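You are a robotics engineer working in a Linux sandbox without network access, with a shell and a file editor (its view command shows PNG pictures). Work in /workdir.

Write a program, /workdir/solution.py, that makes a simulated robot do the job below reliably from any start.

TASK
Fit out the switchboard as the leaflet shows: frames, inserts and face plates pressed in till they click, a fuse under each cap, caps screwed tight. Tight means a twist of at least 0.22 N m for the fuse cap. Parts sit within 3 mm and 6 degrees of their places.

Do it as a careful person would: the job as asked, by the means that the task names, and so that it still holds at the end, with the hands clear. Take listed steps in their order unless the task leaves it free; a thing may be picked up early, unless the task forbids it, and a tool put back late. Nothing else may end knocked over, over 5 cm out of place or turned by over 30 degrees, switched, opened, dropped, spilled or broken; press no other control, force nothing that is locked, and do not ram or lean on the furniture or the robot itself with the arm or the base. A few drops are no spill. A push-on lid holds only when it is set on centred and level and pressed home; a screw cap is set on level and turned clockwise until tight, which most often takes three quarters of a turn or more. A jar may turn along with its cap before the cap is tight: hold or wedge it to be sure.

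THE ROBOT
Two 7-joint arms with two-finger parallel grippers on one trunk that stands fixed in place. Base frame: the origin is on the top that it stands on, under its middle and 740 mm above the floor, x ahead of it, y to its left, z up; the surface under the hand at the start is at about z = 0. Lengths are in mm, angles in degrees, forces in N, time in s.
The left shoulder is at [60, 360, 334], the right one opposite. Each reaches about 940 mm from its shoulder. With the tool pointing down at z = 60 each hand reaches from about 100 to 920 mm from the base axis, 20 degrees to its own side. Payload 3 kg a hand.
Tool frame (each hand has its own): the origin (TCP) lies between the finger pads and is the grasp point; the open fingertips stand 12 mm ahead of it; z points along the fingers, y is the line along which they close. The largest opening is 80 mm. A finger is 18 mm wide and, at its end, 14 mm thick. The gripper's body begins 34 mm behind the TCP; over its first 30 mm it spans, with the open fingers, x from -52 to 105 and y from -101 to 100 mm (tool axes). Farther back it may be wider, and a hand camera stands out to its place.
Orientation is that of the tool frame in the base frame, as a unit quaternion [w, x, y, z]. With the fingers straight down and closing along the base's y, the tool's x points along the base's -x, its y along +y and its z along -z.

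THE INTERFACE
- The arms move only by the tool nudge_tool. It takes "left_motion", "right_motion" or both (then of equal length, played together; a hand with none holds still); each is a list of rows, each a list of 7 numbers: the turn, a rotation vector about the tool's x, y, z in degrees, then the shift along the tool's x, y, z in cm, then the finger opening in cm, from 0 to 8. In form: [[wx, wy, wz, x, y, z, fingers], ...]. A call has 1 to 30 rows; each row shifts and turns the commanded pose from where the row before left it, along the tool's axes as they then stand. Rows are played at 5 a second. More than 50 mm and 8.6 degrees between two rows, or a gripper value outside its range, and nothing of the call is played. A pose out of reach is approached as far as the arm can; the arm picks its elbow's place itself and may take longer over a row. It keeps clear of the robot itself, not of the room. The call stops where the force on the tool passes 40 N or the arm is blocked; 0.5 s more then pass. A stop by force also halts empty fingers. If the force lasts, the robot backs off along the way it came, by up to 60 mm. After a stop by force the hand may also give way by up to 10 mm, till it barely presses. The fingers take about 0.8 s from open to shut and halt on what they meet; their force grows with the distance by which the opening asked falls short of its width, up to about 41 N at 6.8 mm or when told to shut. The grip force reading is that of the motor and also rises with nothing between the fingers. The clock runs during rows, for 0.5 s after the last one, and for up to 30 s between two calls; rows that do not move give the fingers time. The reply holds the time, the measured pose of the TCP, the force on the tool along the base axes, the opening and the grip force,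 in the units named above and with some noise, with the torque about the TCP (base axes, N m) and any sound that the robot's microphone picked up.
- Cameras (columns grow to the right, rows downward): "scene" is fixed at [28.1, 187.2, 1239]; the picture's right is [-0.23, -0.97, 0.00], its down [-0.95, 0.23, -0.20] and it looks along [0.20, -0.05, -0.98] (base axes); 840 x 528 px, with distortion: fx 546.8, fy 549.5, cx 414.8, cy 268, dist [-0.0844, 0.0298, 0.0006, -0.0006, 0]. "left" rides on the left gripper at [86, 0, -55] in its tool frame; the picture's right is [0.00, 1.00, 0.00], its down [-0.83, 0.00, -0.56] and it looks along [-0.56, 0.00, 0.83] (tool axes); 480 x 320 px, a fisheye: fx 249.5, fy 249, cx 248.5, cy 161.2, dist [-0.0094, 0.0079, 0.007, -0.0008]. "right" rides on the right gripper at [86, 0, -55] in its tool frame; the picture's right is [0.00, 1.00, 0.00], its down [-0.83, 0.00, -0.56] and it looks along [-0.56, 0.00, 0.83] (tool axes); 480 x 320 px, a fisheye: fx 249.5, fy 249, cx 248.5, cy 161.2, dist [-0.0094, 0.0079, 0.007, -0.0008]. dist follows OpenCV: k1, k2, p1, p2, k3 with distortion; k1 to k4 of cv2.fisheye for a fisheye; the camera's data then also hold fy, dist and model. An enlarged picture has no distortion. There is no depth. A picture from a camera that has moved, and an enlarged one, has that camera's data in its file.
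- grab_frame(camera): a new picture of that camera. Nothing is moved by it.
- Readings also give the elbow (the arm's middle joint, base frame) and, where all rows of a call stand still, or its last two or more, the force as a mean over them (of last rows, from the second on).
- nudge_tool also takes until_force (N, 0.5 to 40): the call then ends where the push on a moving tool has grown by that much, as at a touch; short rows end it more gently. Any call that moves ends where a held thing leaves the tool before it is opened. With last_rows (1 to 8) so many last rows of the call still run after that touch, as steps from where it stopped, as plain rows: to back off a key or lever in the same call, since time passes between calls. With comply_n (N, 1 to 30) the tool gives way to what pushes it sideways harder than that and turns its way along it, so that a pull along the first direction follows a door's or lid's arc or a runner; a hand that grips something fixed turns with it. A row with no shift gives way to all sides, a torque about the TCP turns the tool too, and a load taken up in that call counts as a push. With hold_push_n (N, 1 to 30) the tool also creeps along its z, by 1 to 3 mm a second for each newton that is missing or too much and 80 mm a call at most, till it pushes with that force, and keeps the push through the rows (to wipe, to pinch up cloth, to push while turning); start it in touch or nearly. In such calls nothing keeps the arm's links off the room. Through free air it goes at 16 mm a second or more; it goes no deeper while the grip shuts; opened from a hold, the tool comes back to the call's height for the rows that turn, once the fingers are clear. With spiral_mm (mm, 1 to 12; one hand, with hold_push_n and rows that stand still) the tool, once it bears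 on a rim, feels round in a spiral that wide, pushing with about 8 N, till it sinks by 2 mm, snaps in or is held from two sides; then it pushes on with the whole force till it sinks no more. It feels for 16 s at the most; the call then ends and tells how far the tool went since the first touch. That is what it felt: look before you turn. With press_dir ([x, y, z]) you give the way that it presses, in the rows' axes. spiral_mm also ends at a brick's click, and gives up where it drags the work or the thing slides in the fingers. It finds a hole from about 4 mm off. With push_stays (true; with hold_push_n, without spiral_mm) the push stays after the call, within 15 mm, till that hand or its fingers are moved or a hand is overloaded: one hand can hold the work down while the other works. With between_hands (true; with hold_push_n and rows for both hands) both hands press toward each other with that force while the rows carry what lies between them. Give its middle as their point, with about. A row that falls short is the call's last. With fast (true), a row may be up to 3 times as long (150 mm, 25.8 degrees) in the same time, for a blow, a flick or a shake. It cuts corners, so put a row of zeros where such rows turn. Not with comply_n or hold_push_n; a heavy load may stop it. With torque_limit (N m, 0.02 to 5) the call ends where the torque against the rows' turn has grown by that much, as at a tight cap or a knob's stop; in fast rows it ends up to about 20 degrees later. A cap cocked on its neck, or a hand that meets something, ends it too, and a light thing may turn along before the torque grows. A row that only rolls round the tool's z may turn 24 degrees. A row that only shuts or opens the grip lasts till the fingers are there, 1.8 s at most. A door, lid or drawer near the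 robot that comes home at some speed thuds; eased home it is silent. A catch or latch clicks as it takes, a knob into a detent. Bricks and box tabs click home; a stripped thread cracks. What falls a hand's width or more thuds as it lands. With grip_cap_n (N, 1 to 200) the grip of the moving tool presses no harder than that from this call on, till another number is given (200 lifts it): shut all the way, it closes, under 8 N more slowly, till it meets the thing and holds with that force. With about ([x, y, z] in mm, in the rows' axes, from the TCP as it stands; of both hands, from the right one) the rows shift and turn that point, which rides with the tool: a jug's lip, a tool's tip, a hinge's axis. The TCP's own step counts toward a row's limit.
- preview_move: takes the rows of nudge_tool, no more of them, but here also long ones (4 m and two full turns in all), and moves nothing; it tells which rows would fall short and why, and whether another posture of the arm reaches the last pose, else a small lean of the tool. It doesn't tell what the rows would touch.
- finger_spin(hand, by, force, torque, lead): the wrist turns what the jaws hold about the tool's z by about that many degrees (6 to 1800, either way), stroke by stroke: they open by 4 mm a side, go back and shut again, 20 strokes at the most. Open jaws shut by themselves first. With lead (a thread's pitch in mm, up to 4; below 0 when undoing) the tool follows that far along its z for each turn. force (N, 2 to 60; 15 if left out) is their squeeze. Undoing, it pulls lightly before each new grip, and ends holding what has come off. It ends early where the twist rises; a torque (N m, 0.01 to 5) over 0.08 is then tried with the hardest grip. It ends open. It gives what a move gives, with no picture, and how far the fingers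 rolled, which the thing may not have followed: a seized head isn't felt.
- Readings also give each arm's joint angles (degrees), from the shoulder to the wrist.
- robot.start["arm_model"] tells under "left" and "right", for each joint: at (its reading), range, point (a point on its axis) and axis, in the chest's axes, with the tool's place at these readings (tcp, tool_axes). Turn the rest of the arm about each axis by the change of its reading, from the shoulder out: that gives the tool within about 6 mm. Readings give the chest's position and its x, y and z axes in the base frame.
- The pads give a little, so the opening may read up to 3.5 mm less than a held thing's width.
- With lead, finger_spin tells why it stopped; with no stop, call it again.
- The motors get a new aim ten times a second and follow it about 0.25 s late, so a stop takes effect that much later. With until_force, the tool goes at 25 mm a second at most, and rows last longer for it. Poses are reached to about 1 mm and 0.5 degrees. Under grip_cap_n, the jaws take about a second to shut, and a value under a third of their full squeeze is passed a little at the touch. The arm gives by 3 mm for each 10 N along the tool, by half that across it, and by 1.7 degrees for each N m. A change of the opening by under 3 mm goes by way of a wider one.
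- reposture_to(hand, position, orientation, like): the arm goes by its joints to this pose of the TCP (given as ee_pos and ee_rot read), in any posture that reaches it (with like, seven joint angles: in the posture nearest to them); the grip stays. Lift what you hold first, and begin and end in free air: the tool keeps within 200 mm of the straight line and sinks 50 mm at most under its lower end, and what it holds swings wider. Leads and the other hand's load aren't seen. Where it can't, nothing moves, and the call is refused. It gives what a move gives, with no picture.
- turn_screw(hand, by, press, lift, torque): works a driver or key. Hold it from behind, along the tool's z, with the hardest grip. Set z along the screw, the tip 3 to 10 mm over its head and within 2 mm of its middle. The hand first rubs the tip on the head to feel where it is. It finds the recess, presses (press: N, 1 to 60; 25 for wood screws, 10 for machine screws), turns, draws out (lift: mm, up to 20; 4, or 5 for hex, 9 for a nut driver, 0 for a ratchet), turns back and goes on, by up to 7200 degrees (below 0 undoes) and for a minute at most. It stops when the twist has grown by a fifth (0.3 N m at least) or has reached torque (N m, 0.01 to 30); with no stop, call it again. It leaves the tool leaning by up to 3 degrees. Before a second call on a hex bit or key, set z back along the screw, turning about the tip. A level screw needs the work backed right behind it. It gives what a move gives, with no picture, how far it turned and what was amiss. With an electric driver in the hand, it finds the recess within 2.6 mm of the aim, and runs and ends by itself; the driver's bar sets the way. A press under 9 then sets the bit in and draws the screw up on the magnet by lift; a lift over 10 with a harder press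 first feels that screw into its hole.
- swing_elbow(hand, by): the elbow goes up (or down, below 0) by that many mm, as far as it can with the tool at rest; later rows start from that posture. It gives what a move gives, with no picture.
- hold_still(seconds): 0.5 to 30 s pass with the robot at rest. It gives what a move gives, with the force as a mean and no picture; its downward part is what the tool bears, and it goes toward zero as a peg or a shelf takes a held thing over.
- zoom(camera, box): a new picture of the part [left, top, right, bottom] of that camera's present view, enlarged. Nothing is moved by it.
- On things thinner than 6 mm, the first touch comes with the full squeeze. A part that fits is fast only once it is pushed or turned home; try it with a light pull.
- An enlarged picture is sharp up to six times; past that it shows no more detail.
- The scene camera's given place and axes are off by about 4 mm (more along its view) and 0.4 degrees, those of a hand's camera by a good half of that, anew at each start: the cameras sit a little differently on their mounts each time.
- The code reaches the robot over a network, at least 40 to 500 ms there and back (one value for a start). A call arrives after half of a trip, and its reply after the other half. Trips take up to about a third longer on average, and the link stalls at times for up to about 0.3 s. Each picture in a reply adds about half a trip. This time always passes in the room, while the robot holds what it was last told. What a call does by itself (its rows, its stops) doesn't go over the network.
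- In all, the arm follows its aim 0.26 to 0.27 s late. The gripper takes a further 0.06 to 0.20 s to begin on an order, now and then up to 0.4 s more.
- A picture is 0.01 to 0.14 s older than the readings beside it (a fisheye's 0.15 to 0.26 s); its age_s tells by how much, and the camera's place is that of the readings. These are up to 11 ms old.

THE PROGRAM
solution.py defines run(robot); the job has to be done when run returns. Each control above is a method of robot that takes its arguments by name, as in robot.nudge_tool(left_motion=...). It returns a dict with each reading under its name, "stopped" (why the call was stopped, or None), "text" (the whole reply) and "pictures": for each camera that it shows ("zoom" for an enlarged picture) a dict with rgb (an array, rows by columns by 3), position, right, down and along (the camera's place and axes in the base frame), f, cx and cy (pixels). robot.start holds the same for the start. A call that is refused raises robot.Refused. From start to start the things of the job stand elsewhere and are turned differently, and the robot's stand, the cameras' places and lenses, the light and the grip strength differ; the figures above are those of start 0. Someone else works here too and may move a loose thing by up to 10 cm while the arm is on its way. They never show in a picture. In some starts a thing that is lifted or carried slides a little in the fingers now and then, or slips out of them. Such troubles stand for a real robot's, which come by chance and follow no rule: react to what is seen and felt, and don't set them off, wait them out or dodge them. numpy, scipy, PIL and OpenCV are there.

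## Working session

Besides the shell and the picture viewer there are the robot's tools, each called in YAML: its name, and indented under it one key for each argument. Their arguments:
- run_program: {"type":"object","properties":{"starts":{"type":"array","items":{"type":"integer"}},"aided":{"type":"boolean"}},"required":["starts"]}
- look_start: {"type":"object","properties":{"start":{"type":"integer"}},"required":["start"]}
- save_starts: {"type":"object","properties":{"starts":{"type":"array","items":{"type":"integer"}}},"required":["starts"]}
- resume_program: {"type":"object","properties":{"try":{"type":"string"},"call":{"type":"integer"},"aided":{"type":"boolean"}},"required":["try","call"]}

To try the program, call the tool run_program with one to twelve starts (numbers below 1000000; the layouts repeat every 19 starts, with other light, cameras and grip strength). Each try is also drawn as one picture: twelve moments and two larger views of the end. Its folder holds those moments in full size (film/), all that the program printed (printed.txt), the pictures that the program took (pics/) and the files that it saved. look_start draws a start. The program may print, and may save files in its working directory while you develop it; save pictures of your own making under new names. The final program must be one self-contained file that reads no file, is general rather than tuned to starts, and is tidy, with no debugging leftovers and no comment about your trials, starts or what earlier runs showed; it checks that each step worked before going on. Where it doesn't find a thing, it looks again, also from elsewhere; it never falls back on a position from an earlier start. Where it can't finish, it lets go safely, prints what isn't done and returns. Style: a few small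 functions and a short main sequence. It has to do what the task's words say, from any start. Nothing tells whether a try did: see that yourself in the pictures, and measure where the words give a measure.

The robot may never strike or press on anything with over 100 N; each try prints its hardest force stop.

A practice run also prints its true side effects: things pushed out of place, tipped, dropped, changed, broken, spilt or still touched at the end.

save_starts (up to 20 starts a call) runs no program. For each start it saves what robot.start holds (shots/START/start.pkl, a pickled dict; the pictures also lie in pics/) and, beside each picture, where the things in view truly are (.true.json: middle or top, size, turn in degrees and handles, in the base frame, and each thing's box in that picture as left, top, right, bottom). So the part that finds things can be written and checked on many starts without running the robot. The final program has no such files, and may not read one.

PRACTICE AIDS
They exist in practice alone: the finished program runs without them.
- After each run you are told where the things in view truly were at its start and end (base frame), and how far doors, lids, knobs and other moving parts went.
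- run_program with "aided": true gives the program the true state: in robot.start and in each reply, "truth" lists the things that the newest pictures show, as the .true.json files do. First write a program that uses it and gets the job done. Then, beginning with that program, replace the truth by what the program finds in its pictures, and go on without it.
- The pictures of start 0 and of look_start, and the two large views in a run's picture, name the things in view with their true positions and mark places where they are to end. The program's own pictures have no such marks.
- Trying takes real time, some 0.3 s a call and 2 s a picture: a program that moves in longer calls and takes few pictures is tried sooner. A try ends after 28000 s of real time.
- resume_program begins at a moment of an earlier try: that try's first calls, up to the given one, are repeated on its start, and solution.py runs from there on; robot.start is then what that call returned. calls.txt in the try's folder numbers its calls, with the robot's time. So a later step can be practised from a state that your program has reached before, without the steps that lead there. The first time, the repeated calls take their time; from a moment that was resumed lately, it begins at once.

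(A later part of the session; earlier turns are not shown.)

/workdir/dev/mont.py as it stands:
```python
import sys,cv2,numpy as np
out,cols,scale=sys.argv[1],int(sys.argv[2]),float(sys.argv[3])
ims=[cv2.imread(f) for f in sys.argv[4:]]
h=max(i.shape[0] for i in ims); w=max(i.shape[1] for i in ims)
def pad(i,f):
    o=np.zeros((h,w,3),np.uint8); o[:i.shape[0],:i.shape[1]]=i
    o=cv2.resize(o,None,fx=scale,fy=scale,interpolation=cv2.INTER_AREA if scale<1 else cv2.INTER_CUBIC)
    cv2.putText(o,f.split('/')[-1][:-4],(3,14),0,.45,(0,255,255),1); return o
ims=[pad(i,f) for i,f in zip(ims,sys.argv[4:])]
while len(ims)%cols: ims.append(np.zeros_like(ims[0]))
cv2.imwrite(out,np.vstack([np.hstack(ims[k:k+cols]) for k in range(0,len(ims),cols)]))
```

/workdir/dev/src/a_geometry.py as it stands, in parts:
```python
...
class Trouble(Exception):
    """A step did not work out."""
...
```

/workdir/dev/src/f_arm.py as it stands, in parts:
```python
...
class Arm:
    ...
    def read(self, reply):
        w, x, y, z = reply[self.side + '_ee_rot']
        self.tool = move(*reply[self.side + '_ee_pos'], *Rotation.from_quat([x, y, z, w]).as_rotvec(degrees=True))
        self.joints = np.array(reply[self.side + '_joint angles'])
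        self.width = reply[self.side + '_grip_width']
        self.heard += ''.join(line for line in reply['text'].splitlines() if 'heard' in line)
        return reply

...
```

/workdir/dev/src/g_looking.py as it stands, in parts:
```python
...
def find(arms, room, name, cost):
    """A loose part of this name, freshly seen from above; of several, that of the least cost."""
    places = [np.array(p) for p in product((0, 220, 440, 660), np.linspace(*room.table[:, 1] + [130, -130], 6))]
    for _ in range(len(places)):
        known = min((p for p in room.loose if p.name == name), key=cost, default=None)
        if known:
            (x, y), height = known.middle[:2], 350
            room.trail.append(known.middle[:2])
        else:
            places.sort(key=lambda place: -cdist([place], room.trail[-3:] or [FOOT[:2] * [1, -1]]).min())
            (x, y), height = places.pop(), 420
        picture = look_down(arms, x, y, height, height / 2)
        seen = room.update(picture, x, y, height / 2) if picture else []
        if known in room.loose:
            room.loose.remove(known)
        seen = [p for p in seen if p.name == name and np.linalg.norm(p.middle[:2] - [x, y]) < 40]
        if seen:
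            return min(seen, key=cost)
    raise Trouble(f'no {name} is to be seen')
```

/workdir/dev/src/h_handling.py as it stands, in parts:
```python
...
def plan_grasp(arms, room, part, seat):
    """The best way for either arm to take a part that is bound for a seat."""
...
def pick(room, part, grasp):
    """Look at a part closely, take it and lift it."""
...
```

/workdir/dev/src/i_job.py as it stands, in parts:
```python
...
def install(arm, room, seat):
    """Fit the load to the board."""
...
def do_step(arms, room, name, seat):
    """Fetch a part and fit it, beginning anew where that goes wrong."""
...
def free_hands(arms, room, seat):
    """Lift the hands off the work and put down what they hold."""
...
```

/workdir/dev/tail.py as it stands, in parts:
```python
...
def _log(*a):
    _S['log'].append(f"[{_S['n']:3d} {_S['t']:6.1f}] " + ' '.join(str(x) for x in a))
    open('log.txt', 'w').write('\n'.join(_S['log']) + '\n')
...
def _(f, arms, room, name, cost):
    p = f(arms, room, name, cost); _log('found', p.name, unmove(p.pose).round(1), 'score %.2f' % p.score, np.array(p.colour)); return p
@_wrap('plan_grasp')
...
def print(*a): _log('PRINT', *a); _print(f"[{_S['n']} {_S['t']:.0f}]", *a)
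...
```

```bash
cd /workdir; cat dev/src/h_* dev/src/i_*
```

```text
# ---------------------------------------------------------------- taking parts and setting them down

HOVER = 55
# For each kind: the width between the fingers and the pose of their tips on the part. It is fitted with the first.
GRIPS = {'frame': ((56, move(z=8.7)), (19, move(44.4, 0, 4, rz=90))),
         'insert': ((45, move(z=19.5)), (23.3, move(z=15, rz=90))),
         'plate': ((74, move(z=5.3)), (23.4, move(48.3, 0, 3, rz=90)), (14, move(0, 30, 3))),
         'fuse': ((12, move(z=24)), (36, move(z=18, rx=90))),
         'cap': ((34, move(z=12)),)}


class Grasp(NamedTuple):
    cost: float
    tool: np.ndarray
    width: float
    ready: bool
    opening: float = 80.
    hover: float = HOVER
    arm: Arm = None
    posture: np.ndarray = None


def turns(part):
    """The turns that leave a part as it is."""
    return range(0, 360, 15 if part.round else 180)


def fitting_grip(part):
    """The tool's pose on a part that is ready to be fitted."""
    return GRIPS[part.kind][0][1] @ DOWN @ move(z=-TIP)


def grasps(part):
    """Ways to take a part, the cheapest first. One that is not ready means setting it down and taking it again."""
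    found = []
    for k, (width, tips) in enumerate(GRIPS[part.kind]):
        slides = (0, -4, 4, -18, 18, -32, 32)[:7 if k == 0 and width > 50 else 3]
        turn, flip, slide, tilt = np.array(list(product(turns(part), (0, 180), slides, range(-60, 61, 15)))).T
        local = move(rz=turn) @ tips @ DOWN @ move(rz=flip) @ move(slide, ry=tilt) @ move(z=-TIP)
        tools = part.pose @ local
        tools[:, 2, 3] += (2.3 - apply(tools, bounds(hand(width)[:2]))[..., 2].min(1)).clip(0)
        ready = (k == 0) & (tilt == 0) & (slide == 0)
        lean = np.degrees(np.arccos(-tools[:, 2, 2].clip(-1, 1)))
        cost = 12 * ~ready + 12 * (local[:, 2, 2] > -.49) + 3 * k + (lean + abs(tilt)) / 12 + np.sqrt(abs(slide)) / 2
        usable = (abs(tools[:, 2, 1]) < .05) & (lean < 61) & ((flip == 0) | (k > 0))
        found += [Grasp(cost[i], tools[i], width, ready[i]) for i in np.flatnonzero(usable)]
    return sorted(found, key=lambda grasp: grasp.cost)


def upright_cost(arm, part, pose):
    """The cost for an arm of having a part at this pose in the fitting grip."""
    return plan_delivery(arm, replace(part, pose=inv(fitting_grip(part))), pose, turns(part)[::1 + 2 * part.round])[0]


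def plan_grasp(arms, room, part, seat):
    """The best way for either arm to take a part that is bound for a seat."""
    best, delivery = Grasp(np.inf, None, 0, False), [min(upright_cost(arm, part, seat), 25) for arm in arms]
    for grasp in grasps(part):
        if grasp.cost + min(delivery) + 2 > best.cost:
            break
        openings = {min(80, round(grasp.width + spare)) for spare in (6, 12)}
        gap, opening = max((room.gap(Thing(hand(opening), grasp.tool)), opening) for opening in openings)
        if gap < 1.2:
            continue
        risk = 2 * max(3 - gap, 0) + 7 * sum(np.linalg.norm(unmove(inv(m) @ grasp.tool)) < 25 for m in room.mishaps)
        for hover, (arm, onward) in product((HOVER, HOVER / 2), zip(arms, delivery)):
            cost, above = grasp.cost + risk + 3 * (hover < HOVER) + (onward if grasp.ready else min(delivery)), move(z=hover) @ grasp.tool
            if cost + 2 < best.cost and room.gap(Thing(hand(opening), above)) > 4:
                effort, posture = arm.reach(above, grasp.tool)
                if cost + effort < best.cost:
                    best = grasp._replace(cost=cost + effort, opening=opening, hover=hover, arm=arm, posture=posture)
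    if best.arm is None:
        raise Trouble(f'the {part.name} cannot be reached')
    return best


def plan_delivery(arm, load, target, headings):
    """How an arm best brings a load to a pose, as (cost, posture above it, the pose turned by one of the headings)."""
    best = np.inf, None, None
    for heading in headings:
        pose = move(*target[:3, 3], rz=heading) @ move(*-target[:3, 3]) @ target
        tool = pose @ inv(load.pose)
        if arm.room.gap(Thing(hand(80)[4:], tool)) > 2:
            best = min(best, (*arm.reach(move(z=HOVER) @ tool, tool), pose), key=lambda b: b[0])
    return best


def pick(room, part, grasp):
    """Look at a part closely, take it and lift it."""
    arm, name = grasp.arm, part.name
    arm.grip(grasp.opening)
    arm.travel(grasp.posture)
    picture = arm.look(np.vstack([part.corners, ring(*part.middle[:2], 45)]))
    pose, support = measure(picture, part, [room.board, *room.loose], *slack(part, 7, 8))
    if support < .4:
        raise Trouble(f'the {name} is not where it was seen')
    tool, part.pose = pose @ inv(part.pose) @ grasp.tool, pose
    part.colour = min(part.colour, colour_of(picture, part), key=lambda colour: colour[2])
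    if part.name != name:
        raise Trouble(f'what looked like a {name} is a {part.name}')
    room.mishaps.append(tool)
    arm.go(move(z=min(grasp.hover, 40)) @ tool)
    if arm.lower(tool[2, 3] + 1, 5, 4) > 2:
        raise Trouble(f'something is in the way of the {name}')
    arm.go(tool)
    arm.grip(0)
    if abs(arm.width + 1 - grasp.width) > 3:
        arm.grip(grasp.opening)
        raise Trouble(f'the {name} is not between the fingers')
    room.loose.remove(part)
    arm.load = replace(part, pose=inv(tool) @ pose)
    arm.rise(grasp.hover)
    arm.check_load()
    room.mishaps.pop()


def study(arm, target):
    """Measure how the load sits in the fingers; returns the picture, which shows the target too, and the load in it."""
    held = replace(arm.load, pose=arm.tool @ arm.load.pose)
    picture = arm.look(np.vstack([held.corners, replace(held, pose=target).corners, ring(*target[:2, 3], 45, 50)]))
    for span in ((3, .3, 3, .5, 6, .5), (12, .3, 10, .5, 30, .5)):
        pose, support = measure(picture, held, (), arm.tool @ move(z=9), span)
        if support > .45:
            arm.load.pose, held.pose = inv(arm.tool) @ pose, pose
            return picture, held
    raise Trouble(f'it is not clear how the {held.name} sits in the fingers')


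def let_go(arm):
    part, arm.load = replace(arm.load, pose=arm.tool @ arm.load.pose), None
    arm.grip(arm.width + 8)
    return part


def set_down(arm, room, seat):
    """Put the load on a free piece of the table, upright if the grip allows, where it is easily taken to a seat."""
    load, rests = arm.load, [rest.pose for rest in RESTS if rest.kind == arm.load.kind]
    rest = rests[0] if load.pose[2, 2] < -.45 else rests[-1]
    fitter = min((arm, arm.other), key=lambda a: upright_cost(a, load, seat))
    spots = np.array(list(product(range(160, 660, 40), np.arange(*room.table[:, 1] + [100, -100], 40), [3])))
    free = np.min([*(part.distance(spots, 200.) - 30 - bounds(load.shape)[-1, 0] for part in room.loose),
                   *(thing.distance(spots + [0, 0, 40], 200.) - 25 - bounds(load.shape)[-1, 0] for thing in room.fixed)], 0)
    away = [np.linalg.norm(spots - apply(MIRROR[a.side], FOOT[None]), axis=1) for a in (arm, fitter)]
    order = np.argsort(np.max(np.abs(np.subtract(away, 520)), 0) - 2 * free.clip(None, 40) - 20 * free.clip(None, 0))
    best = np.inf, None, None
    for n, ((x, y, _), heading) in enumerate(product(spots[order[:30]], (90, 0, 45, 135))):
        if best[0] < 10 + n / 3:
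            break
        cost, posture, target = plan_delivery(arm, load, move(x, y) @ rest, (heading, heading + 180))
        if cost < best[0]:
            cost += min(upright_cost(fitter, load, move(x, y, rz=heading)), 50)
            best = min(best, (cost, posture, target), key=lambda b: b[0])
    _, posture, target = best
    if posture is None:
        raise Trouble(f'there is no room to put the {arm.load.name} down')
    arm.travel(posture)
    with suppress(Trouble):
        study(arm, target)
    tool = target @ inv(arm.load.pose)
    arm.go(move(z=HOVER - 15) @ tool)
    arm.lower(tool[2, 3] + 5, 4, 4)
    arm.lower(tool[2, 3] - 3, 3)
    room.loose.append(let_go(arm))
    arm.rise(HOVER)


# ---------------------------------------------------------------- the job

class Fit(NamedTuple):
    """Heights of a part above its seat: free of it, and found its way in. Then how it is pressed: opening, top."""
    free: float
    entered: float
    opening: float = 0.
    top: float = 0.


FITS = {'frame': Fit(12, 3, 38, 14), 'insert': Fit(20, 6, 22, 25), 'plate': Fit(14, 4.6, 52, 9),
        'fuse': Fit(26, 4), 'cap': Fit(16, 9.5)}
INSERTS = (('socket', 'socket', 'socket'), ('switch', 'pilot lamp', 'switch'), ('blank', 'bell push', 'blank'))
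STEPS = (*((f'{colour} frame', move(0, y, 44)) for colour, y in zip(('black', 'grey', 'green'), BOXES)),
         *((name, move(x, y, 39)) for names, y in zip(INSERTS, BOXES) for name, x in zip(names, SLOTS)),
         *(('plate', move(0, y, 52)) for y in sorted(BOXES, key=abs, reverse=True)),
         *(('fuse', move(x, y, 24)) for x, y in HOLDERS),
         *(('cap', move(x, y, 34)) for x, y in HOLDERS))


def aim_at(arm, room, seat):
    """The seat as it is seen from above it, together with the load."""
    picture, held = study(arm, seat)
    things = [room.board, *(part for part in room.fitted if np.linalg.norm(part.middle - seat[:3, 3]) < 110)]
    sights = [Sight(picture, thing, [held, *things]) for thing in things]
    poses, sights = zip(*((thing.pose, sight) for thing, sight in zip(things, sights) if len(sight.points)))
    return settle(sights, poses, move(*seat[:3, 3]), (1.5, 1.5, .7, .1, .1, .3)) @ seat


def put_in(arm, room, seat):
    """Lower the load into its seat, feeling for the way in if need be; returns the seat as it was seen."""
    fit = FITS[arm.load.kind]
    _, posture, seat = plan_delivery(arm, arm.load, seat, turns(arm.load)[::1 + 2 * arm.load.round])
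    if posture is None:
        raise Trouble(f'the {arm.side} arm cannot bring the {arm.load.name} to its place')
    arm.travel(posture)
    for _ in range(3):
        arm.go(move(z=fit.free + 18) @ seat @ inv(arm.load.pose))
        seen = aim_at(arm, room, seat)
        tool = seen @ inv(arm.load.pose)
        arm.go(move(z=fit.free) @ tool)
        arm.heard = ''
        if arm.lower(tool[2, 3] - 1.5, 8) - 1.5 > fit.entered:
            arm.play(arm.still(5), hold_push_n=14, spiral_mm=3)
            arm.aim = arm.tool
        arm.check_load()
        if arm.tool[2, 3] - tool[2, 3] < fit.entered:
            return seen
        arm.rise(fit.free + 10)
    raise Trouble(f'the {arm.load.name} does not go in')


def press_home(arm, part):
    """Press a part down with the finger tips until it has clicked."""
    fit = FITS[part.kind]
    tool = part.pose @ move(z=fit.top) @ DOWN @ move(z=-TIP)
    arm.rise(tool[2, 3] + 10 - arm.tool[2, 3])
    arm.grip(fit.opening)
    arm.go(move(z=8) @ tool)
    for force in (15, 30):
        if 'snap' not in arm.heard:
            arm.lower(tool[2, 3] - force / 3, force)
    if 'snap' not in arm.heard:
        raise Trouble(f'the {part.name} did not click')


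def screw_tight(arm, cap):
    """Turn a cap until it is tight, which it has to be low on its neck."""
    for _ in range(3):
        reply = arm.read(arm.robot.finger_spin(hand=arm.side, by=1800, force=20, torque=.32, lead=2))
        arm.opening, arm.aim = arm.width, arm.tool
        if 'rose to the torque' in (reply['stopped'] or ''):
            return
    raise Trouble('the cap does not get tight')


def install(arm, room, seat):
    """Fit the load to the board."""
    part = replace(arm.load, pose=put_in(arm, room, seat))
    if part.kind == 'cap':
        arm.load = None
        screw_tight(arm, part)
    else:
        let_go(arm)
        if not part.round and 'snap' not in arm.heard:
            press_home(arm, part)
    room.fitted.append(replace(part, pose=seat))
    arm.rise(HOVER)


def do_step(arms, room, name, seat):
    """Fetch a part and fit it, beginning anew where that goes wrong."""
    for _ in range(8):
        part = find(arms, room, name, lambda p: np.linalg.norm(p.middle - seat[:3, 3]) + 2000 * max(.5 - p.score, 0))
        try:
            grasp = plan_grasp(arms, room, part, seat)
            pick(room, part, grasp)
            if grasp.ready:
                return install(grasp.arm, room, seat)
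        except Trouble as why:
            print(f'{why}; trying again')
        free_hands(arms, room, seat)
    raise Trouble(f'the {name} could not be fitted')


def free_hands(arms, room, seat):
    """Lift the hands off the work and put down what they hold."""
    for arm in arms:
        if arm.hand_gap(arm.tool) < 8:
            arm.rise(HOVER)
        if arm.load:
            set_down(arm, room, seat)


def run(robot):
    room, steps = Room(), list(STEPS)
    left, right = arms = Arm(robot, 'left', room), Arm(robot, 'right', room)
    left.other, right.other = right, left
    try:
        survey(arms, room)
        while steps:
            name, seat = steps[0]
            do_step(arms, room, name, room.board.pose @ seat)
            steps.pop(0)
    except Trouble as why:
        print(f'Stopped: {why}. Not fitted: {", ".join(name for name, _ in steps)}.')
    with suppress(Trouble):
        free_hands(arms, room, room.board and room.board.pose)
        for arm in arms:
            arm.park()
```

```bash
cd /workdir; cat runs/018_start40/log.txt; ls runs/018_start40 runs/018_start40/film; cat runs/018_start40/calls.txt | cut -c1-260 | tail -30
```

```text
[  8    9.3]   look 130 600 [129. 600. 490.]
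[ 10   12.0]   look 500 600 [500. 600. 489.]
[ 13   16.1]   look 500 265 [498. 266. 489.]
[ 17   23.0]   look 130 265 [129. 265. 489.]
[ 20   28.4]   look 130 -405 [ 248. -405.  475.]
[ 22   30.6]   look 500 -405 [ 500. -405.  490.]
[ 24   32.9]   look 500 -70 [499. -70. 490.]
[ 26   35.7]   look 130 -70 [130. -70. 490.]
[ 26   35.7]   measure board [-2.01 -9.53  0.   -0.01  0.    0.25] sup 0.78
[ 30   48.4]   measure board [ 2.77  1.78  2.36 -0.07 -0.86 -0.29] sup 0.73
[ 32   51.7]   measure board [ 5.99  4.44  2.08  0.3  -0.21 -0.27] sup 0.72
[ 37   63.9]   measure board [ 3.38  7.13  2.13  0.12  0.4  -0.2 ] sup 0.69
[ 39   67.5]   measure board [-0.16  7.17  1.49  0.02  0.3  -0.18] sup 0.75
[ 41   70.9]   measure board [-1.43  4.03  1.47 -0.23 -0.13 -0.27] sup 0.75
[ 41   70.9] calibrated right [-3.05 -2.17  1.36 -0.27 -0.05 -0.02] [340.11 142.14   0.    -0.01   0.    -0.03]
[ 45   79.5]   measure board [ 0.76 -1.67  2.67  0.03 -0.65  0.33] sup 0.75
[ 47   83.0]   measure board [ 0.93  0.97  2.37  0.08 -0.07  0.23] sup 0.74
[ 49   86.6]   measure board [-0.96  2.17  2.57  0.02  0.34  0.14] sup 0.72
[ 52   91.0]   measure board [-2.97  0.59  1.94 -0.31  0.12  0.49] sup 0.71
[ 58  102.6]   measure board [-2.61 -0.84  1.77  0.05 -0.17  0.45] sup 0.77
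[ 58  102.6] calibrated left [-1.97 -0.97  2.2  -0.11 -0.03  0.23] [339.2  142.2    0.    -0.01   0.     0.1 ]
[ 58  102.6] survey [('black frame', [149.0, 464.0], 0.56), ('plate', [412.0, 605.0], 0.78), ('plate', [483.0, 462.0], 0.83), ('grey frame', [435.0, 333.0], 0.65), ('switch', [425.0, -431.0], 0.78), ('switch', [483.0, -384.0], 0.75), ('cap', [571.0, -355.0], 0.61), ('plate', [481.0, 152.0], 0.85), ('socket', [447.0, -291.0], 0.79), ('socket', [343.0, -291.0], 0.73), ('blank', [502.0, 16.0], 0.66), ('stand', [466.0, -144.0], 0.61), ('cap', [437.0, -28.0], 0.57), ('fuse', [400.0, -197.0], 0.44), ('socket', [187.0, -188.0], 0.84), ('bell push', [212.0, -20.0], 0.73), ('pilot lamp', [210.0, 47.0], 0.72), ('blank', [123.0, -166.0], 0.69), ('green frame', [130.0, 72.0], 0.63), ('fuse', [291.0, -183.0], 0.45)]
[ 58  102.6] STEP black frame [339.1 228.2  44. ]
[ 63  122.5]   look 149 464 [150. 463. 347.]
[ 63  122.5] found black frame [151.  464.    0.    0.    0.  109.1] score 0.57 [-0.33 -0.1  -0.52  0.58]
[ 63  122.5]   grasp left cost 30 w 19 25 STAGE z [-0.67 -0.23 -0.71] hover 55 [-47.   2.   2. 169. -23.  53.  -5.]
[ 66  129.2]   measure black frame [ 0.67 -1.   -0.    0.    0.    0.48] sup 0.72
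[ 68  133.6]     nudge_tool left {'until_force': 5} [144.8 507.9  17.3] F [0.5, 1.1, -0.3] w 24.5  []
[ 72  140.1]     reposture_to left {} [288.5 419.2  71.8] F [0.3, -0.3, 0.1] w 0.0 stopped (left hand): the held thing left the tool; the commanded pose  []
[ 72  140.1] PRINT Stopped: the black frame slipped out of the fingers. Not fitted: black frame, grey frame, green frame, socket, socket, socket, switch, pilot lamp, switch, blank, bell push, blank, plate, plate, plate, fuse, fuse, cap, cap.
runs/018_start40:
calls.txt
film
film.png
log.txt
o026_1_board.jpg
o030_2_board.jpg
o032_3_board.jpg
o037_4_board.jpg
o039_5_board.jpg
o041_6_board.jpg
o045_7_board.jpg
o047_8_board.jpg
o049_9_board.jpg
o052_10_board.jpg
o058_11_board.jpg
o066_12_frame.jpg
pics
printed.txt
solution.py
state00.pkl

runs/018_start40/film:
00_0s.png
01_12s.png
02_19s.png
03_33s.png
04_52s.png
05_68s.png
06_75s.png
07_89s.png
08_103s.png
09_123s.png
10_129s.png
11_143s.png
44 79.5 s reposture_to
45 79.7 s zoom
46 83.0 s reposture_to
47 83.1 s zoom
48 86.6 s reposture_to
49 86.7 s zoom
50 89.3 s reposture_to
51 91.0 s reposture_to
52 91.1 s zoom
53 94.0 s reposture_to
54 96.2 s reposture_to
55 98.3 s reposture_to
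56 100.5 s reposture_to
57 102.6 s reposture_to
58 102.7 s zoom
59 116.4 s reposture_to
60 118.5 s reposture_to
61 120.5 s reposture_to
62 122.5 s reposture_to
63 122.6 s zoom
64 126.8 s nudge_tool
65 129.2 s reposture_to
66 129.3 s zoom
67 130.9 s reposture_to
68 133.6 s nudge_tool
69 134.4 s reposture_to
70 135.5 s nudge_tool
71 136.7 s nudge_tool
72 140.1 s reposture_to
73 142.7 s reposture_to
```

View /workdir/runs/018_start40/film.png

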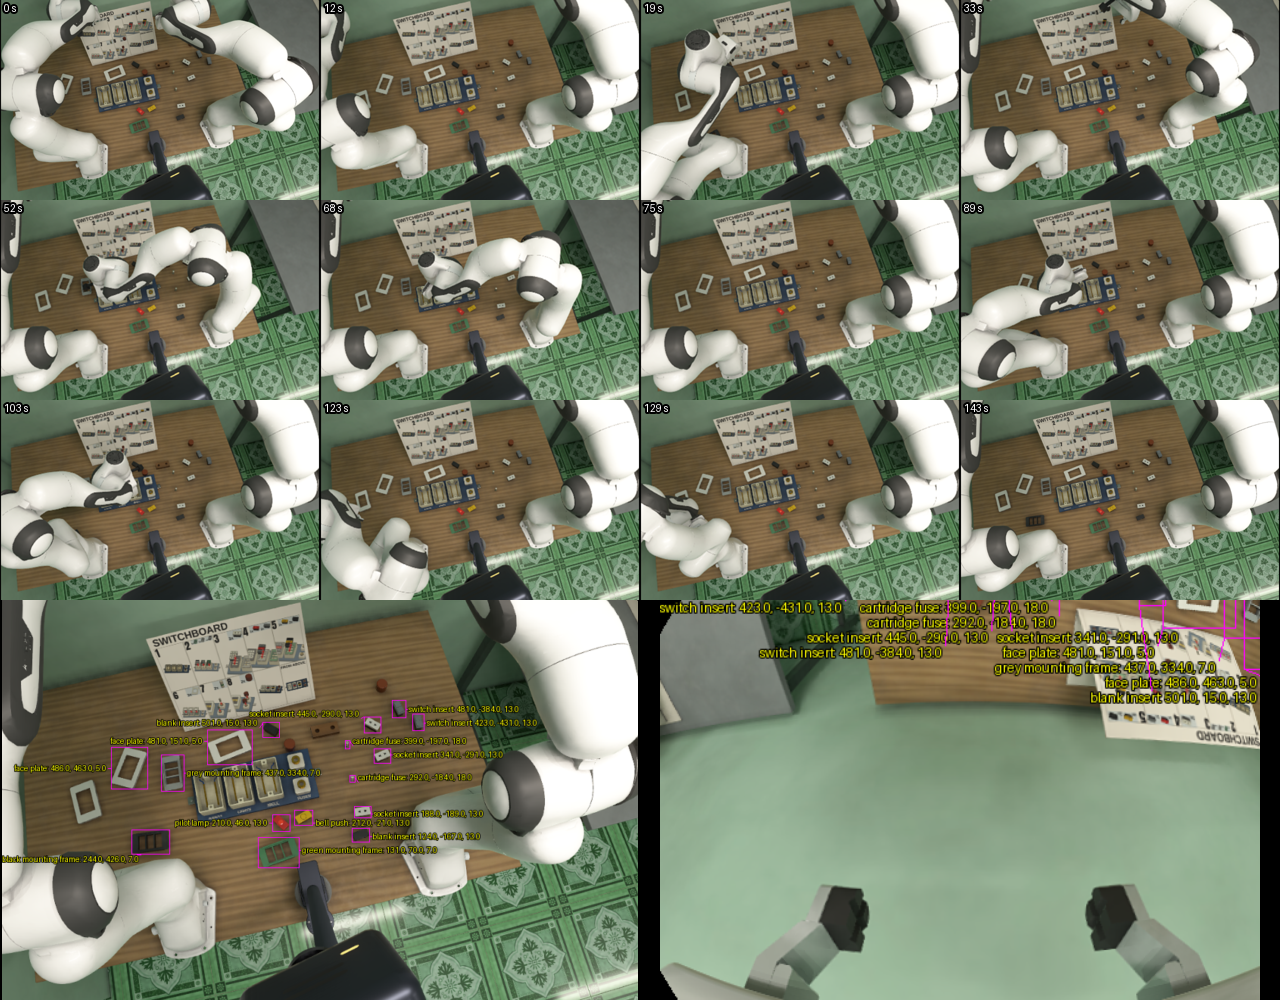

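```bash
cd /workdir; cat runs/017_start40/log.txt | tail -40 | cut -c1-220
```

```text
[137  328.8]     nudge_tool right {'until_force': 4} [283.1 412.1  25.1] F [0.0, -0.1, -0.1] w 55.2  []
[138  331.1]     nudge_tool right {'until_force': 3} [283.6 412.5  20.6] F [0.9, 1.0, 1.1] w 55.2 stopped in row 8 (right hand): the force on the tool changed by as muc []
[140  333.5]   set down [280.5 415.3  -0.2   0.1  -0.  135.1]
[144  340.5]   look 281 415 [279. 415. 347.]
[144  340.5] found black frame [283.5 418.2   0.    0.    0.  135.5] score 0.45 [-0.35 -0.13 -0.55  1.37]
[144  340.5]   grasp right cost 23 w 56 68 STAGE z [-0.18  0.18 -0.97] hover 55 [ 65.  67.  12.  53.   3.  54. -68.]
[149  352.4]   measure black frame [-2.43 -4.62 -0.   -0.   -0.   -0.55] sup 0.71
[151  356.7]     nudge_tool right {'until_force': 5} [283.8 411.8  21.2] F [-0.7, -0.6, -0.1] w 68.1  []
[156  361.7]   measure black frame [-1.45 -0.24  0.72 -0.02 -0.23  0.1 ] sup 0.74
[158  365.6]     nudge_tool right {'until_force': 4} [282.9 411.2  25.3] F [-0.4, 0.0, -0.3] w 55.3  []
[159  367.9]     nudge_tool right {'until_force': 3} [283.4 411.9  20.4] F [-0.9, -0.1, 0.4] w 55.3 stopped in row 8 (right hand): the force on the tool changed by as muc []
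[161  370.1]   set down [280.2 415.5  -0.5   0.1  -0.2 134.8]
[165  377.7]   look 280 415 [279. 416. 347.]
[165  377.7] found black frame [282.2 418.5   0.    0.    0.  135.5] score 0.45 [-0.35 -0.12 -0.59  1.44]
[165  377.7]   grasp right cost 23 w 56 68 STAGE z [-0.18  0.18 -0.97] hover 55 [ 65.  67.  12.  54.   3.  54. -68.]
[170  391.4]   measure black frame [-1.48 -3.83 -0.   -0.   -0.   -0.49] sup 0.75
[172  395.7]     nudge_tool right {'until_force': 5} [282.7 412.3  21.5] F [0.4, 0.0, -0.2] w 68.5  []
[177  400.4]   measure black frame [-1.   -0.21  0.49 -0.08 -0.35 -0.03] sup 0.69
[179  404.2]     nudge_tool right {'until_force': 4} [283.  411.5  25.3] F [-0.2, -0.1, -0.4] w 55.2  []
[180  406.6]     nudge_tool right {'until_force': 3} [283.4 412.1  20.4] F [0.7, -0.9, 1.2] w 55.2 stopped in row 9 (right hand): the force on the tool changed by as muc []
[182  409.0]   set down [280.5 415.3  -0.4   0.2   0.1 135. ]
[186  416.7]   look 281 415 [278. 414. 347.]
[186  416.7] found black frame [280.5 415.2   0.    0.    0.  135.4] score 0.42 [-0.35 -0.12 -0.64  1.37]
[186  416.7]   grasp right cost 23 w 56 68 STAGE z [-0.18  0.18 -0.97] hover 55 [ 65.  65.  12.  56.   3.  53. -68.]
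[191  430.1]   measure black frame [-0.86  0.88  0.    0.    0.   -0.38] sup 0.72
[193  435.0]     nudge_tool right {'until_force': 5} [281.6 414.   22. ] F [-0.1, 0.4, -0.3] w 68.1  []
[198  439.7]   measure black frame [ 1.69  0.12  0.1   0.17 -0.1   0.13] sup 0.74
[200  443.6]     nudge_tool right {'until_force': 4} [281.  413.6  25.3] F [0.0, 0.5, 0.0] w 55.0  []
[201  446.1]     nudge_tool right {'until_force': 3} [281.1 414.2  20.6] F [-0.5, -0.4, 0.0] w 55.0 stopped in row 9 (right hand): the force on the tool changed by as muc []
[203  448.3]   set down [279.9 415.3  -0.5   0.3  -0.2 134.9]
[207  455.3]   look 280 415 [278. 415. 347.]
[207  455.3] found black frame [282.9 418.3   0.    0.    0.  134.5] score 0.44 [-0.35 -0.12 -0.64  1.37]
[207  455.3]   grasp right cost 23 w 56 68 STAGE z [-0.18  0.18 -0.97] hover 55 [ 64.  67.  13.  54.   2.  53. -66.]
[212  468.2]   measure black frame [-1.86 -3.47 -0.   -0.   -0.    0.43] sup 0.75
[214  472.2]     nudge_tool right {'until_force': 5} [283.3 412.4  21.2] F [-0.4, -0.9, -0.2] w 68.3  []
[219  477.4]   measure black frame [-1.34 -0.23  0.41  0.06 -0.57  0.18] sup 0.69
[221  481.3]     nudge_tool right {'until_force': 4} [283.6 411.8  25.5] F [-0.9, 0.0, 0.1] w 55.3  []
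[222  483.7]     nudge_tool right {'until_force': 3} [283.4 411.6  20.4] F [-0.8, -0.5, 0.6] w 55.3 stopped in row 9 (right hand): the force on the tool changed by as muc []
[224  486.0]   set down [280.4 415.   -0.3  -0.2  -0.2 134.9]
[224  486.0] PRINT Stopped: the black frame could not be fitted. Not fitted: black frame, grey frame, green frame, socket, socket, socket, switch, pilot lamp, switch, blank, bell push, blank, plate, plate, plate, fuse, f
```

```bash
cd /workdir; python - <<'E'
import re
p='dev/src/i_job.py'; s=open(p).read()
a=s.index('def do_step'); b=s.index('def free_hands')
s=s[:a]+'''def do_step(arms, room, name, seat):
    """Fetch a part and fit it, beginning anew where that goes wrong."""
    for _ in range(10):
        try:
            free_hands(arms, room, seat)
            part = find(arms, room, name, lambda p: np.linalg.norm(p.middle - seat[:3, 3]) + 2000 * max(.5 - p.score, 0))
            if part is None:
                break
            grasp = plan_grasp(arms, room, part, seat)
            pick(room, part, grasp)
            if grasp.ready:
                return install(grasp.arm, room, seat)
        except Trouble as why:
            print(f'{why}; trying again')
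    raise Trouble(f'the {name} could not be fitted')


'''+s[b:]
open(p,'w').write(s)
p='dev/src/g_looking.py'; s=open(p).read()
s=s.replace("    raise Trouble(f'no {name} is to be seen')\n","    print(f'no {name} is to be seen')\n")
open(p,'w').write(s)
p='dev/tail.py'; s=open(p).read()
s=s.replace("p = f(arms, room, name, cost); _log('found'","p = f(arms, room, name, cost); p and _log('found'")
open(p,'w').write(s)
E
dev/build; dev/res 018 00; head -30 runs/017_start40/log.txt | tail -9 | cut -c1-200; sed -n 31,42p runs/017_start40/log.txt | cut -c1-200
```

```text
1263 solution.py
58 102.6
[ 59  164.1] survey [('black frame', [149.0, 464.0], 0.58), ('plate', [412.0, 605.0], 0.77), ('plate', [486.0, 463.0], 0.84), ('grey frame', [437.0, 334.0], 0.63), ('switch', [423.0, -431.0], 0.74), (
[ 59  164.1] STEP black frame [339.3 228.2  44. ]
[ 64  194.8]   look 149 464 [149. 463. 347.]
[ 64  194.8] found black frame [149.  463.    0.    0.    0.  109.1] score 0.56 [-0.34 -0.11 -0.52  0.64]
[ 64  194.8]   grasp left cost 30 w 19 25 STAGE z [-0.67 -0.23 -0.71] hover 55 [-46.   2.   1. 169. -23.  53.  -5.]
[ 67  203.3]   measure black frame [ 1.52  0.11 -0.    0.    0.    0.38] sup 0.75
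[ 69  207.8]     nudge_tool left {'until_force': 5} [143.8 508.1  17.5] F [0.2, 0.0, -0.2] w 24.6  []
[ 74  213.0]   measure black frame [ 0.26  0.42 -0.17 -0.07 -0.72 -0.13] sup 0.80
[ 76  217.5]     nudge_tool left {'until_force': 4} [289.5 459.3  21.9] F [0.0, 0.3, -0.6] w 18.3  []
[ 77  219.2]     nudge_tool left {'until_force': 3} [289.7 459.2  17.9] F [1.1, 0.2, 0.7] w 18.3 stopped in row 6 (left hand): the force on the tool changed by as much []
[ 79  221.5]   set down [281.1 415.2   0.7  -0.1  -0.4  90.1]
[ 81  223.7]   look 281 415 [280. 415. 347.]
[ 81  223.7] found black frame [281.  415.2   0.    0.    0.   90. ] score 0.48 [-0.33 -0.08 -0.54  0.38]
[ 81  223.7]   grasp right cost 23 w 56 68 STAGE z [-0.    0.26 -0.97] hover 55 [ 59.  62.  22.  68. -21.  39.  -8.]
[ 86  236.4]   measure black frame [ 0.53 -0.36  0.    0.    0.   -0.17] sup 0.74
[ 88  240.9]     nudge_tool right {'until_force': 5} [281.4 411.3  21.1] F [0.1, -0.1, 0.2] w 68.0  []
[ 93  247.0]   measure black frame [-0.7   0.21  0.79 -0.1  -0.03 -0.14] sup 0.74
[ 95  251.2]     nudge_tool right {'until_force': 4} [283.2 412.3  25.2] F [-0.9, 0.3, 0.0] w 55.4  []
[ 96  253.2]     nudge_tool right {'until_force': 3} [283.7 412.7  21.3] F [-0.3, -1.0, 1.0] w 55.4 stopped in row 7 (right hand): the force on the tool changed by as muc []
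[ 98  256.0]   set down [280.6 415.5   0.2   0.3  -0.1 134.9]
[102  263.7]   look 281 415 [279. 416. 347.]
```

resume_program:
  try: "018_start40"
  call: 58

```text
start 40: the program ran to its end; ended at 361 s after 139 calls; force stops 2, the hardest at 48 N; side effects: none; picture: runs/019_start40/film.png
truly, at the start (base frame, mm): cartridge fuse middle [399.0, -197.0, 18.0], turned -97.0 degrees; cartridge fuse middle [292.0, -184.0, 18.0], turned 59.0 degrees; socket insert middle [341.0, -291.0, 13.0], turned 100.0 degrees; socket insert middle [188.0, -189.0, 13.0], turned 86.0 degrees; socket insert middle [445.0, -290.0, 13.0], turned 45.0 degrees; face plate middle [481.0, 151.0, 5.0], turned 10.0 degrees; grey mounting frame middle [437.0, 334.0, 7.0], turned -92.0 degrees; switch insert middle [423.0, -431.0, 13.0], turned 175.0 degrees; pilot lamp middle [210.0, 46.0, 13.0], turned 33.0 degrees; switch insert middle [481.0, -384.0, 13.0], turned -172.0 degrees; face plate middle [486.0, 463.0, 5.0], turned -118.0 degrees; green mounting frame middle [131.0, 70.0, 7.0], turned -173.0 degrees; blank insert middle [501.0, 15.0, 13.0], turned -135.0 degrees; bell push middle [212.0, -21.0, 13.0], turned 107.0 degrees; blank insert middle [124.0, -167.0, 13.0], turned 98.0 degrees; face plate middle [410.0, 606.0, 5.0], turned -81.0 degrees
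truly, at the end (base frame, mm): cartridge fuse middle [399.0, -197.0, 18.0], turned -97.0 degrees; cartridge fuse middle [292.0, -184.0, 18.0], turned 59.0 degrees; black mounting frame middle [340.0, 228.0, 51.0], turned 90.0 degrees; socket insert middle [341.0, -291.0, 13.0], turned 100.0 degrees; socket insert middle [188.0, -189.0, 13.0], turned 86.0 degrees; socket insert middle [445.0, -290.0, 13.0], turned 45.0 degrees; face plate middle [481.0, 151.0, 5.0], turned 10.0 degrees; grey mounting frame middle [335.0, 143.0, 59.0], turned -90.0 degrees; switch insert middle [423.0, -431.0, 13.0], turned 175.0 degrees; pilot lamp middle [210.0, 46.0, 13.0], turned 33.0 degrees; switch insert middle [481.0, -384.0, 13.0], turned -172.0 degrees; face plate middle [486.0, 463.0, 5.0], turned -118.0 degrees; green mounting frame middle [131.0, 70.0, 7.0], turned -173.0 degrees; blank insert middle [501.0, 15.0, 13.0], turned -135.0 degrees; bell push middle [212.0, -21.0, 13.0], turned 107.0 degrees; blank insert middle [124.0, -167.0, 13.0], turned 98.0 degrees
[72 130] the black frame slipped out of the fingers; trying again
[82 151] the black frame is not between the fingers; trying again
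[124 217] the grey frame slipped out of the fingers; trying again
[196 357] no grey frame is to be seen
[196 357] Stopped: the grey frame could not be fitted. Not fitted: grey frame, green frame, socket, socket, socket, switch, pilot lamp, switch, blank, bell push, blank, plate, plate, plate, fuse, fuse, cap, cap.
fitted 1 calls 197 sim 360.5 real 210 cpu 52
```

```bash
cd /workdir; cat runs/019_start40/log.txt | cut -c1-250 | head -80; ls runs/019_start40
```

```text
[ 58    0.0] survey [('black frame', [149.0, 464.0], 0.56), ('plate', [412.0, 605.0], 0.78), ('plate', [483.0, 462.0], 0.83), ('grey frame', [435.0, 333.0], 0.65), ('switch', [425.0, -431.0], 0.78), ('switch', [483.0, -384.0], 0.75), ('cap', [571.0, 
[ 58    0.0] STEP black frame [339.1 228.2  44. ]
[ 63  112.9]   look 149 464 [150. 463. 347.]
[ 63  112.9] found black frame [151.  464.    0.    0.    0.  109.1] score 0.59 [-0.33 -0.1  -0.52  0.58]
[ 63  112.9]   grasp left cost 30 w 19 25 STAGE z [-0.67 -0.23 -0.71] hover 55 [-47.   2.   2. 169. -23.  53.  -5.]
[ 66  120.0]   measure black frame [ 0.05 -0.58 -0.    0.    0.    0.39] sup 0.72
[ 68  124.1]     nudge_tool left {'until_force': 5} [144.7 508.1  17.9] F [0.3, -0.4, -0.5] w 24.9  []
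[ 72  130.3]     reposture_to left {} [288.7 418.9  72.1] F [0.5, -0.3, 0.0] w 0.0 stopped (left hand): the held thing left the tool; the commanded pose  []
[ 72  130.3] PRINT the black frame slipped out of the fingers; trying again
[ 74  132.9]   look 220 441 [219. 439. 417.]
[ 74  132.9] found black frame [238.  430.    0.    0.    0.   78.2] score 0.51 [-0.36 -0.03 -0.25  0.03]
[ 74  132.9]   grasp left cost 27 w 56 68 STAGE z [-0.14 -0.69 -0.71] hover 55 [-34.   3.  -7. 167.  33.  53.   7.]
[ 77  142.0]   measure black frame [ 0.55 -0.85 -0.   -0.    0.    0.41] sup 0.75
[ 79  146.4]     nudge_tool left {'until_force': 5} [241.8 438.3  18.6] F [1.0, 1.2, 2.2] w 68.2 stopped in row 10 (left hand): the force on the tool changed by as muc []
[ 82  150.7] PRINT the black frame is not between the fingers; trying again
[ 85  154.0]   look 239 429 [238. 428. 348.]
[ 87  156.2]   look 274 497 [273. 496. 347.]
[ 87  156.2] found black frame [274.5 498.1   0.    0.    0.   82.7] score 0.59 [-0.36 -0.07 -0.47  0.07]
[ 87  156.2]   grasp left cost 22 w 56 68 ready z [ 0. -0. -1.] hover 55 [  25.   25.  -72.  159. -117.  -27.  -23.]
[ 90  162.2]   measure black frame [-1.57 -1.69 -0.    0.   -0.    0.46] sup 0.79
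[ 92  166.2]     nudge_tool left {'until_force': 5} [272.4 496.1  21.9] F [-0.4, 0.4, -0.4] w 67.7  []
[101  179.7]   measure black frame [-0.55 -0.18  0.82  0.16 -0.39 -0.04] sup 0.73
[101  179.7]   seat [ 0.21 -0.6  -0.19  0.04 -0.01  0.2 ] level 65.6
[103  183.6]     nudge_tool left {'until_force': 8} [338.6 229.1  72.2] F [1.6, -1.0, 0.6] w 55.0 stopped in row 8 (left hand): the force on the tool changed by as much []
[104  186.5]     nudge_tool left {'spiral_mm': 3} [339.3 227.6  64.3] F [-5.2, 1.8, 16.1] w 55.0 stopped in row 5 (left hand): the force on the tool passed its limit a ['the left tool went since the first touch: [0.5, -1.2, -7.1]']
[105  188.1]     nudge_tool left {} [338.7 227.9  64.5] F [-5.9, 1.3, 12.4] w 66.3 stopped in row 1 (left hand): the force on the tool passed its limit a []
[109  194.9]     nudge_tool left {'until_force': 15} [339.2 228.6  70.3] F [-1.8, 0.9, 4.6] w 37.8 stopped in row 10 (left hand): the force on the tool changed by as muc ['heard: snap']
[110  196.2] STEP grey frame [339.2 142.2  44. ]
[113  200.3]   look 435 333 [433. 335. 347.]
[113  200.3] found grey frame [437.  334.    0.    0.    0.   -1.8] score 0.76 [-0.35 -0.08  0.36  1.02]
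[113  200.3]   grasp left cost 3 w 56 68 ready z [ 0.  0. -1.] hover 55 [  7.   7.  -3. 160.   2.  13.   1.]
[117  206.4]   measure grey frame [ 0.44  0.39  0.    0.   -0.   -0.31] sup 0.83
[119  210.3]     nudge_tool left {'until_force': 5} [437.4 334.7  22.2] F [0.0, 0.0, 0.2] w 68.0  []
[124  217.0]     reposture_to left {} [338.7 142.8 119.4] F [-0.3, 0.1, -0.7] w 0.1 stopped (left hand): the held thing left the tool; the commanded pose  []
[124  217.0] PRINT the grey frame slipped out of the fingers; trying again
[127  220.5]   look 220 441 [218. 440. 417.]
[130  225.7]   look 440 441 [437. 443. 417.]
[132  229.4]   look 440 212 [437. 215. 417.]
[134  232.9]   look 220 212 [217. 212. 417.]
[137  238.8]   look 220 670 [219. 669. 417.]
[140  244.5]   look 440 -17 [439. -14. 417.]
[144  252.9]   look 220 -17 [219. -18. 417.]
[147  259.2]   look 440 670 [437. 671. 417.]
[149  262.1]   look 660 441 [658. 442. 417.]
[151  266.2]   look 660 212 [607. 298. 404.]
[154  274.7]   look 0 441 [  0. 442. 417.]
[157  279.3]   look 0 670 [ -1. 669. 417.]
[161  287.2]   look 0 212 [ -3. 212. 417.]
[165  295.0]   look 660 -17 [658. -15. 417.]
[168  300.6]   look 0 -17 [ 98. -17. 405.]
[171  306.4]   look 440 -246 [ 439. -243.  417.]
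[174  313.2]   look 660 670 [658. 670. 417.]
[178  322.2]   look 220 -246 [ 221. -249.  418.]
[181  327.4]   look 660 -246 [ 662. -249.  418.]
[185  335.0]   look 0 -246 [   4. -245.  418.]
[189  342.1]   look 440 -475 [ 437. -475.  418.]
[191  345.4]   look 220 -475 [ 219. -478.  418.]
[193  349.2]   look 660 -475 [ 663. -478.  418.]
[196  356.8]   look 0 -475 [  -3. -475.  418.]
[196  356.8] PRINT no grey frame is to be seen
[196  356.8] PRINT Stopped: the grey frame could not be fitted. Not fitted: grey frame, green frame, socket, socket, socket, switch, pilot lamp, switch, blank, bell push, blank, plate, plate, plate, fuse, fuse, cap, cap.
calls.txt
film
film.png
log.txt
o066_1_frame.jpg
o077_2_frame.jpg
o090_3_frame.jpg
o101_4_frame.jpg
o101_5_seat.jpg
o117_6_frame.jpg
pics
printed.txt
solution.py
state00.pkl
state01.pkl
```

```bash
cd /workdir; ls runs/019_start40/film runs/019_start40/pics | head -60; sed -n 58,126p runs/019_start40/calls.txt | tr '\n' ';'; dev/py dev/mont.py /tmp/m.png 3 0.5 runs/019_start40/o0*.jpg runs/019_start40/o1*.jpg
```

```text
runs/019_start40/film:
00_0s.png
01_18s.png
02_47s.png
03_70s.png
04_91s.png
05_118s.png
06_142s.png
07_179s.png
08_211s.png
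09_251s.png
10_318s.png
11_361s.png

runs/019_start40/pics:
074_zoom.json
074_zoom.png
080_zoom.json
080_zoom.png
084_zoom.json
084_zoom.png
094_zoom.json
094_zoom.png
098_zoom.json
098_zoom.png
107_zoom.json
107_zoom.png
109_zoom.json
109_zoom.png
113_zoom.json
113_zoom.png
126_zoom.json
126_zoom.png
140_zoom.json
140_zoom.png
144_zoom.json
144_zoom.png
155_zoom.json
155_zoom.png
159_zoom.json
159_zoom.png
161_zoom.json
161_zoom.png
163_zoom.json
163_zoom.png
167_zoom.json
167_zoom.png
170_zoom.json
170_zoom.png
175_zoom.json
175_zoom.png
178_zoom.json
178_zoom.png
180_zoom.json
180_zoom.png
183_zoom.json
183_zoom.png
186_zoom.json
186_zoom.png
189_zoom.json
58 103.9 s zoom;59 106.8 s reposture_to;60 108.9 s reposture_to;61 110.9 s reposture_to;62 112.9 s reposture_to;63 113.0 s zoom;64 117.6 s nudge_tool;65 120.0 s reposture_to;66 120.1 s zoom;67 121.5 s reposture_to;68 124.1 s nudge_tool;69 125.0 s reposture_to;70 126.0 s nudge_tool;71 127.2 s nudge_tool;72 130.3 s reposture_to;73 132.9 s reposture_to;74 133.0 s zoom;75 139.5 s nudge_tool;76 142.0 s reposture_to;77 142.1 s zoom;78 143.5 s reposture_to;79 146.4 s nudge_tool;80 147.2 s reposture_to;81 148.9 s nudge_tool;82 150.7 s nudge_tool;83 151.9 s nudge_tool;84 154.0 s reposture_to;85 154.1 s zoom;86 156.2 s reposture_to;87 156.3 s zoom;88 160.1 s reposture_to;89 162.2 s reposture_to;90 162.3 s zoom;91 163.6 s reposture_to;92 166.2 s nudge_tool;93 167.1 s reposture_to;94 168.8 s nudge_tool;95 170.0 s nudge_tool;96 172.7 s reposture_to;97 175.4 s reposture_to;98 177.1 s reposture_to;99 178.7 s reposture_to;100 179.7 s reposture_to;101 179.8 s zoom;102 181.3 s reposture_to;103 183.6 s nudge_tool;104 186.5 s nudge_tool;105 188.1 s nudge_tool;106 190.2 s nudge_tool;107 191.4 s nudge_tool;108 192.2 s reposture_to;109 194.9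 s nudge_tool;110 196.2 s nudge_tool;111 198.4 s reposture_to;112 200.3 s reposture_to;113 200.5 s zoom;114 202.6 s nudge_tool;115 204.5 s reposture_to;116 206.4 s reposture_to;117 206.5 s zoom;118 207.7 s reposture_to;119 210.3 s nudge_tool;120 211.1 s reposture_to;121 212.6 s nudge_tool;122 213.8 s nudge_tool;123 215.6 s reposture_to;124 217.0 s reposture_to;125 218.8 s reposture_to;126 220.5 s reposture_to;
```

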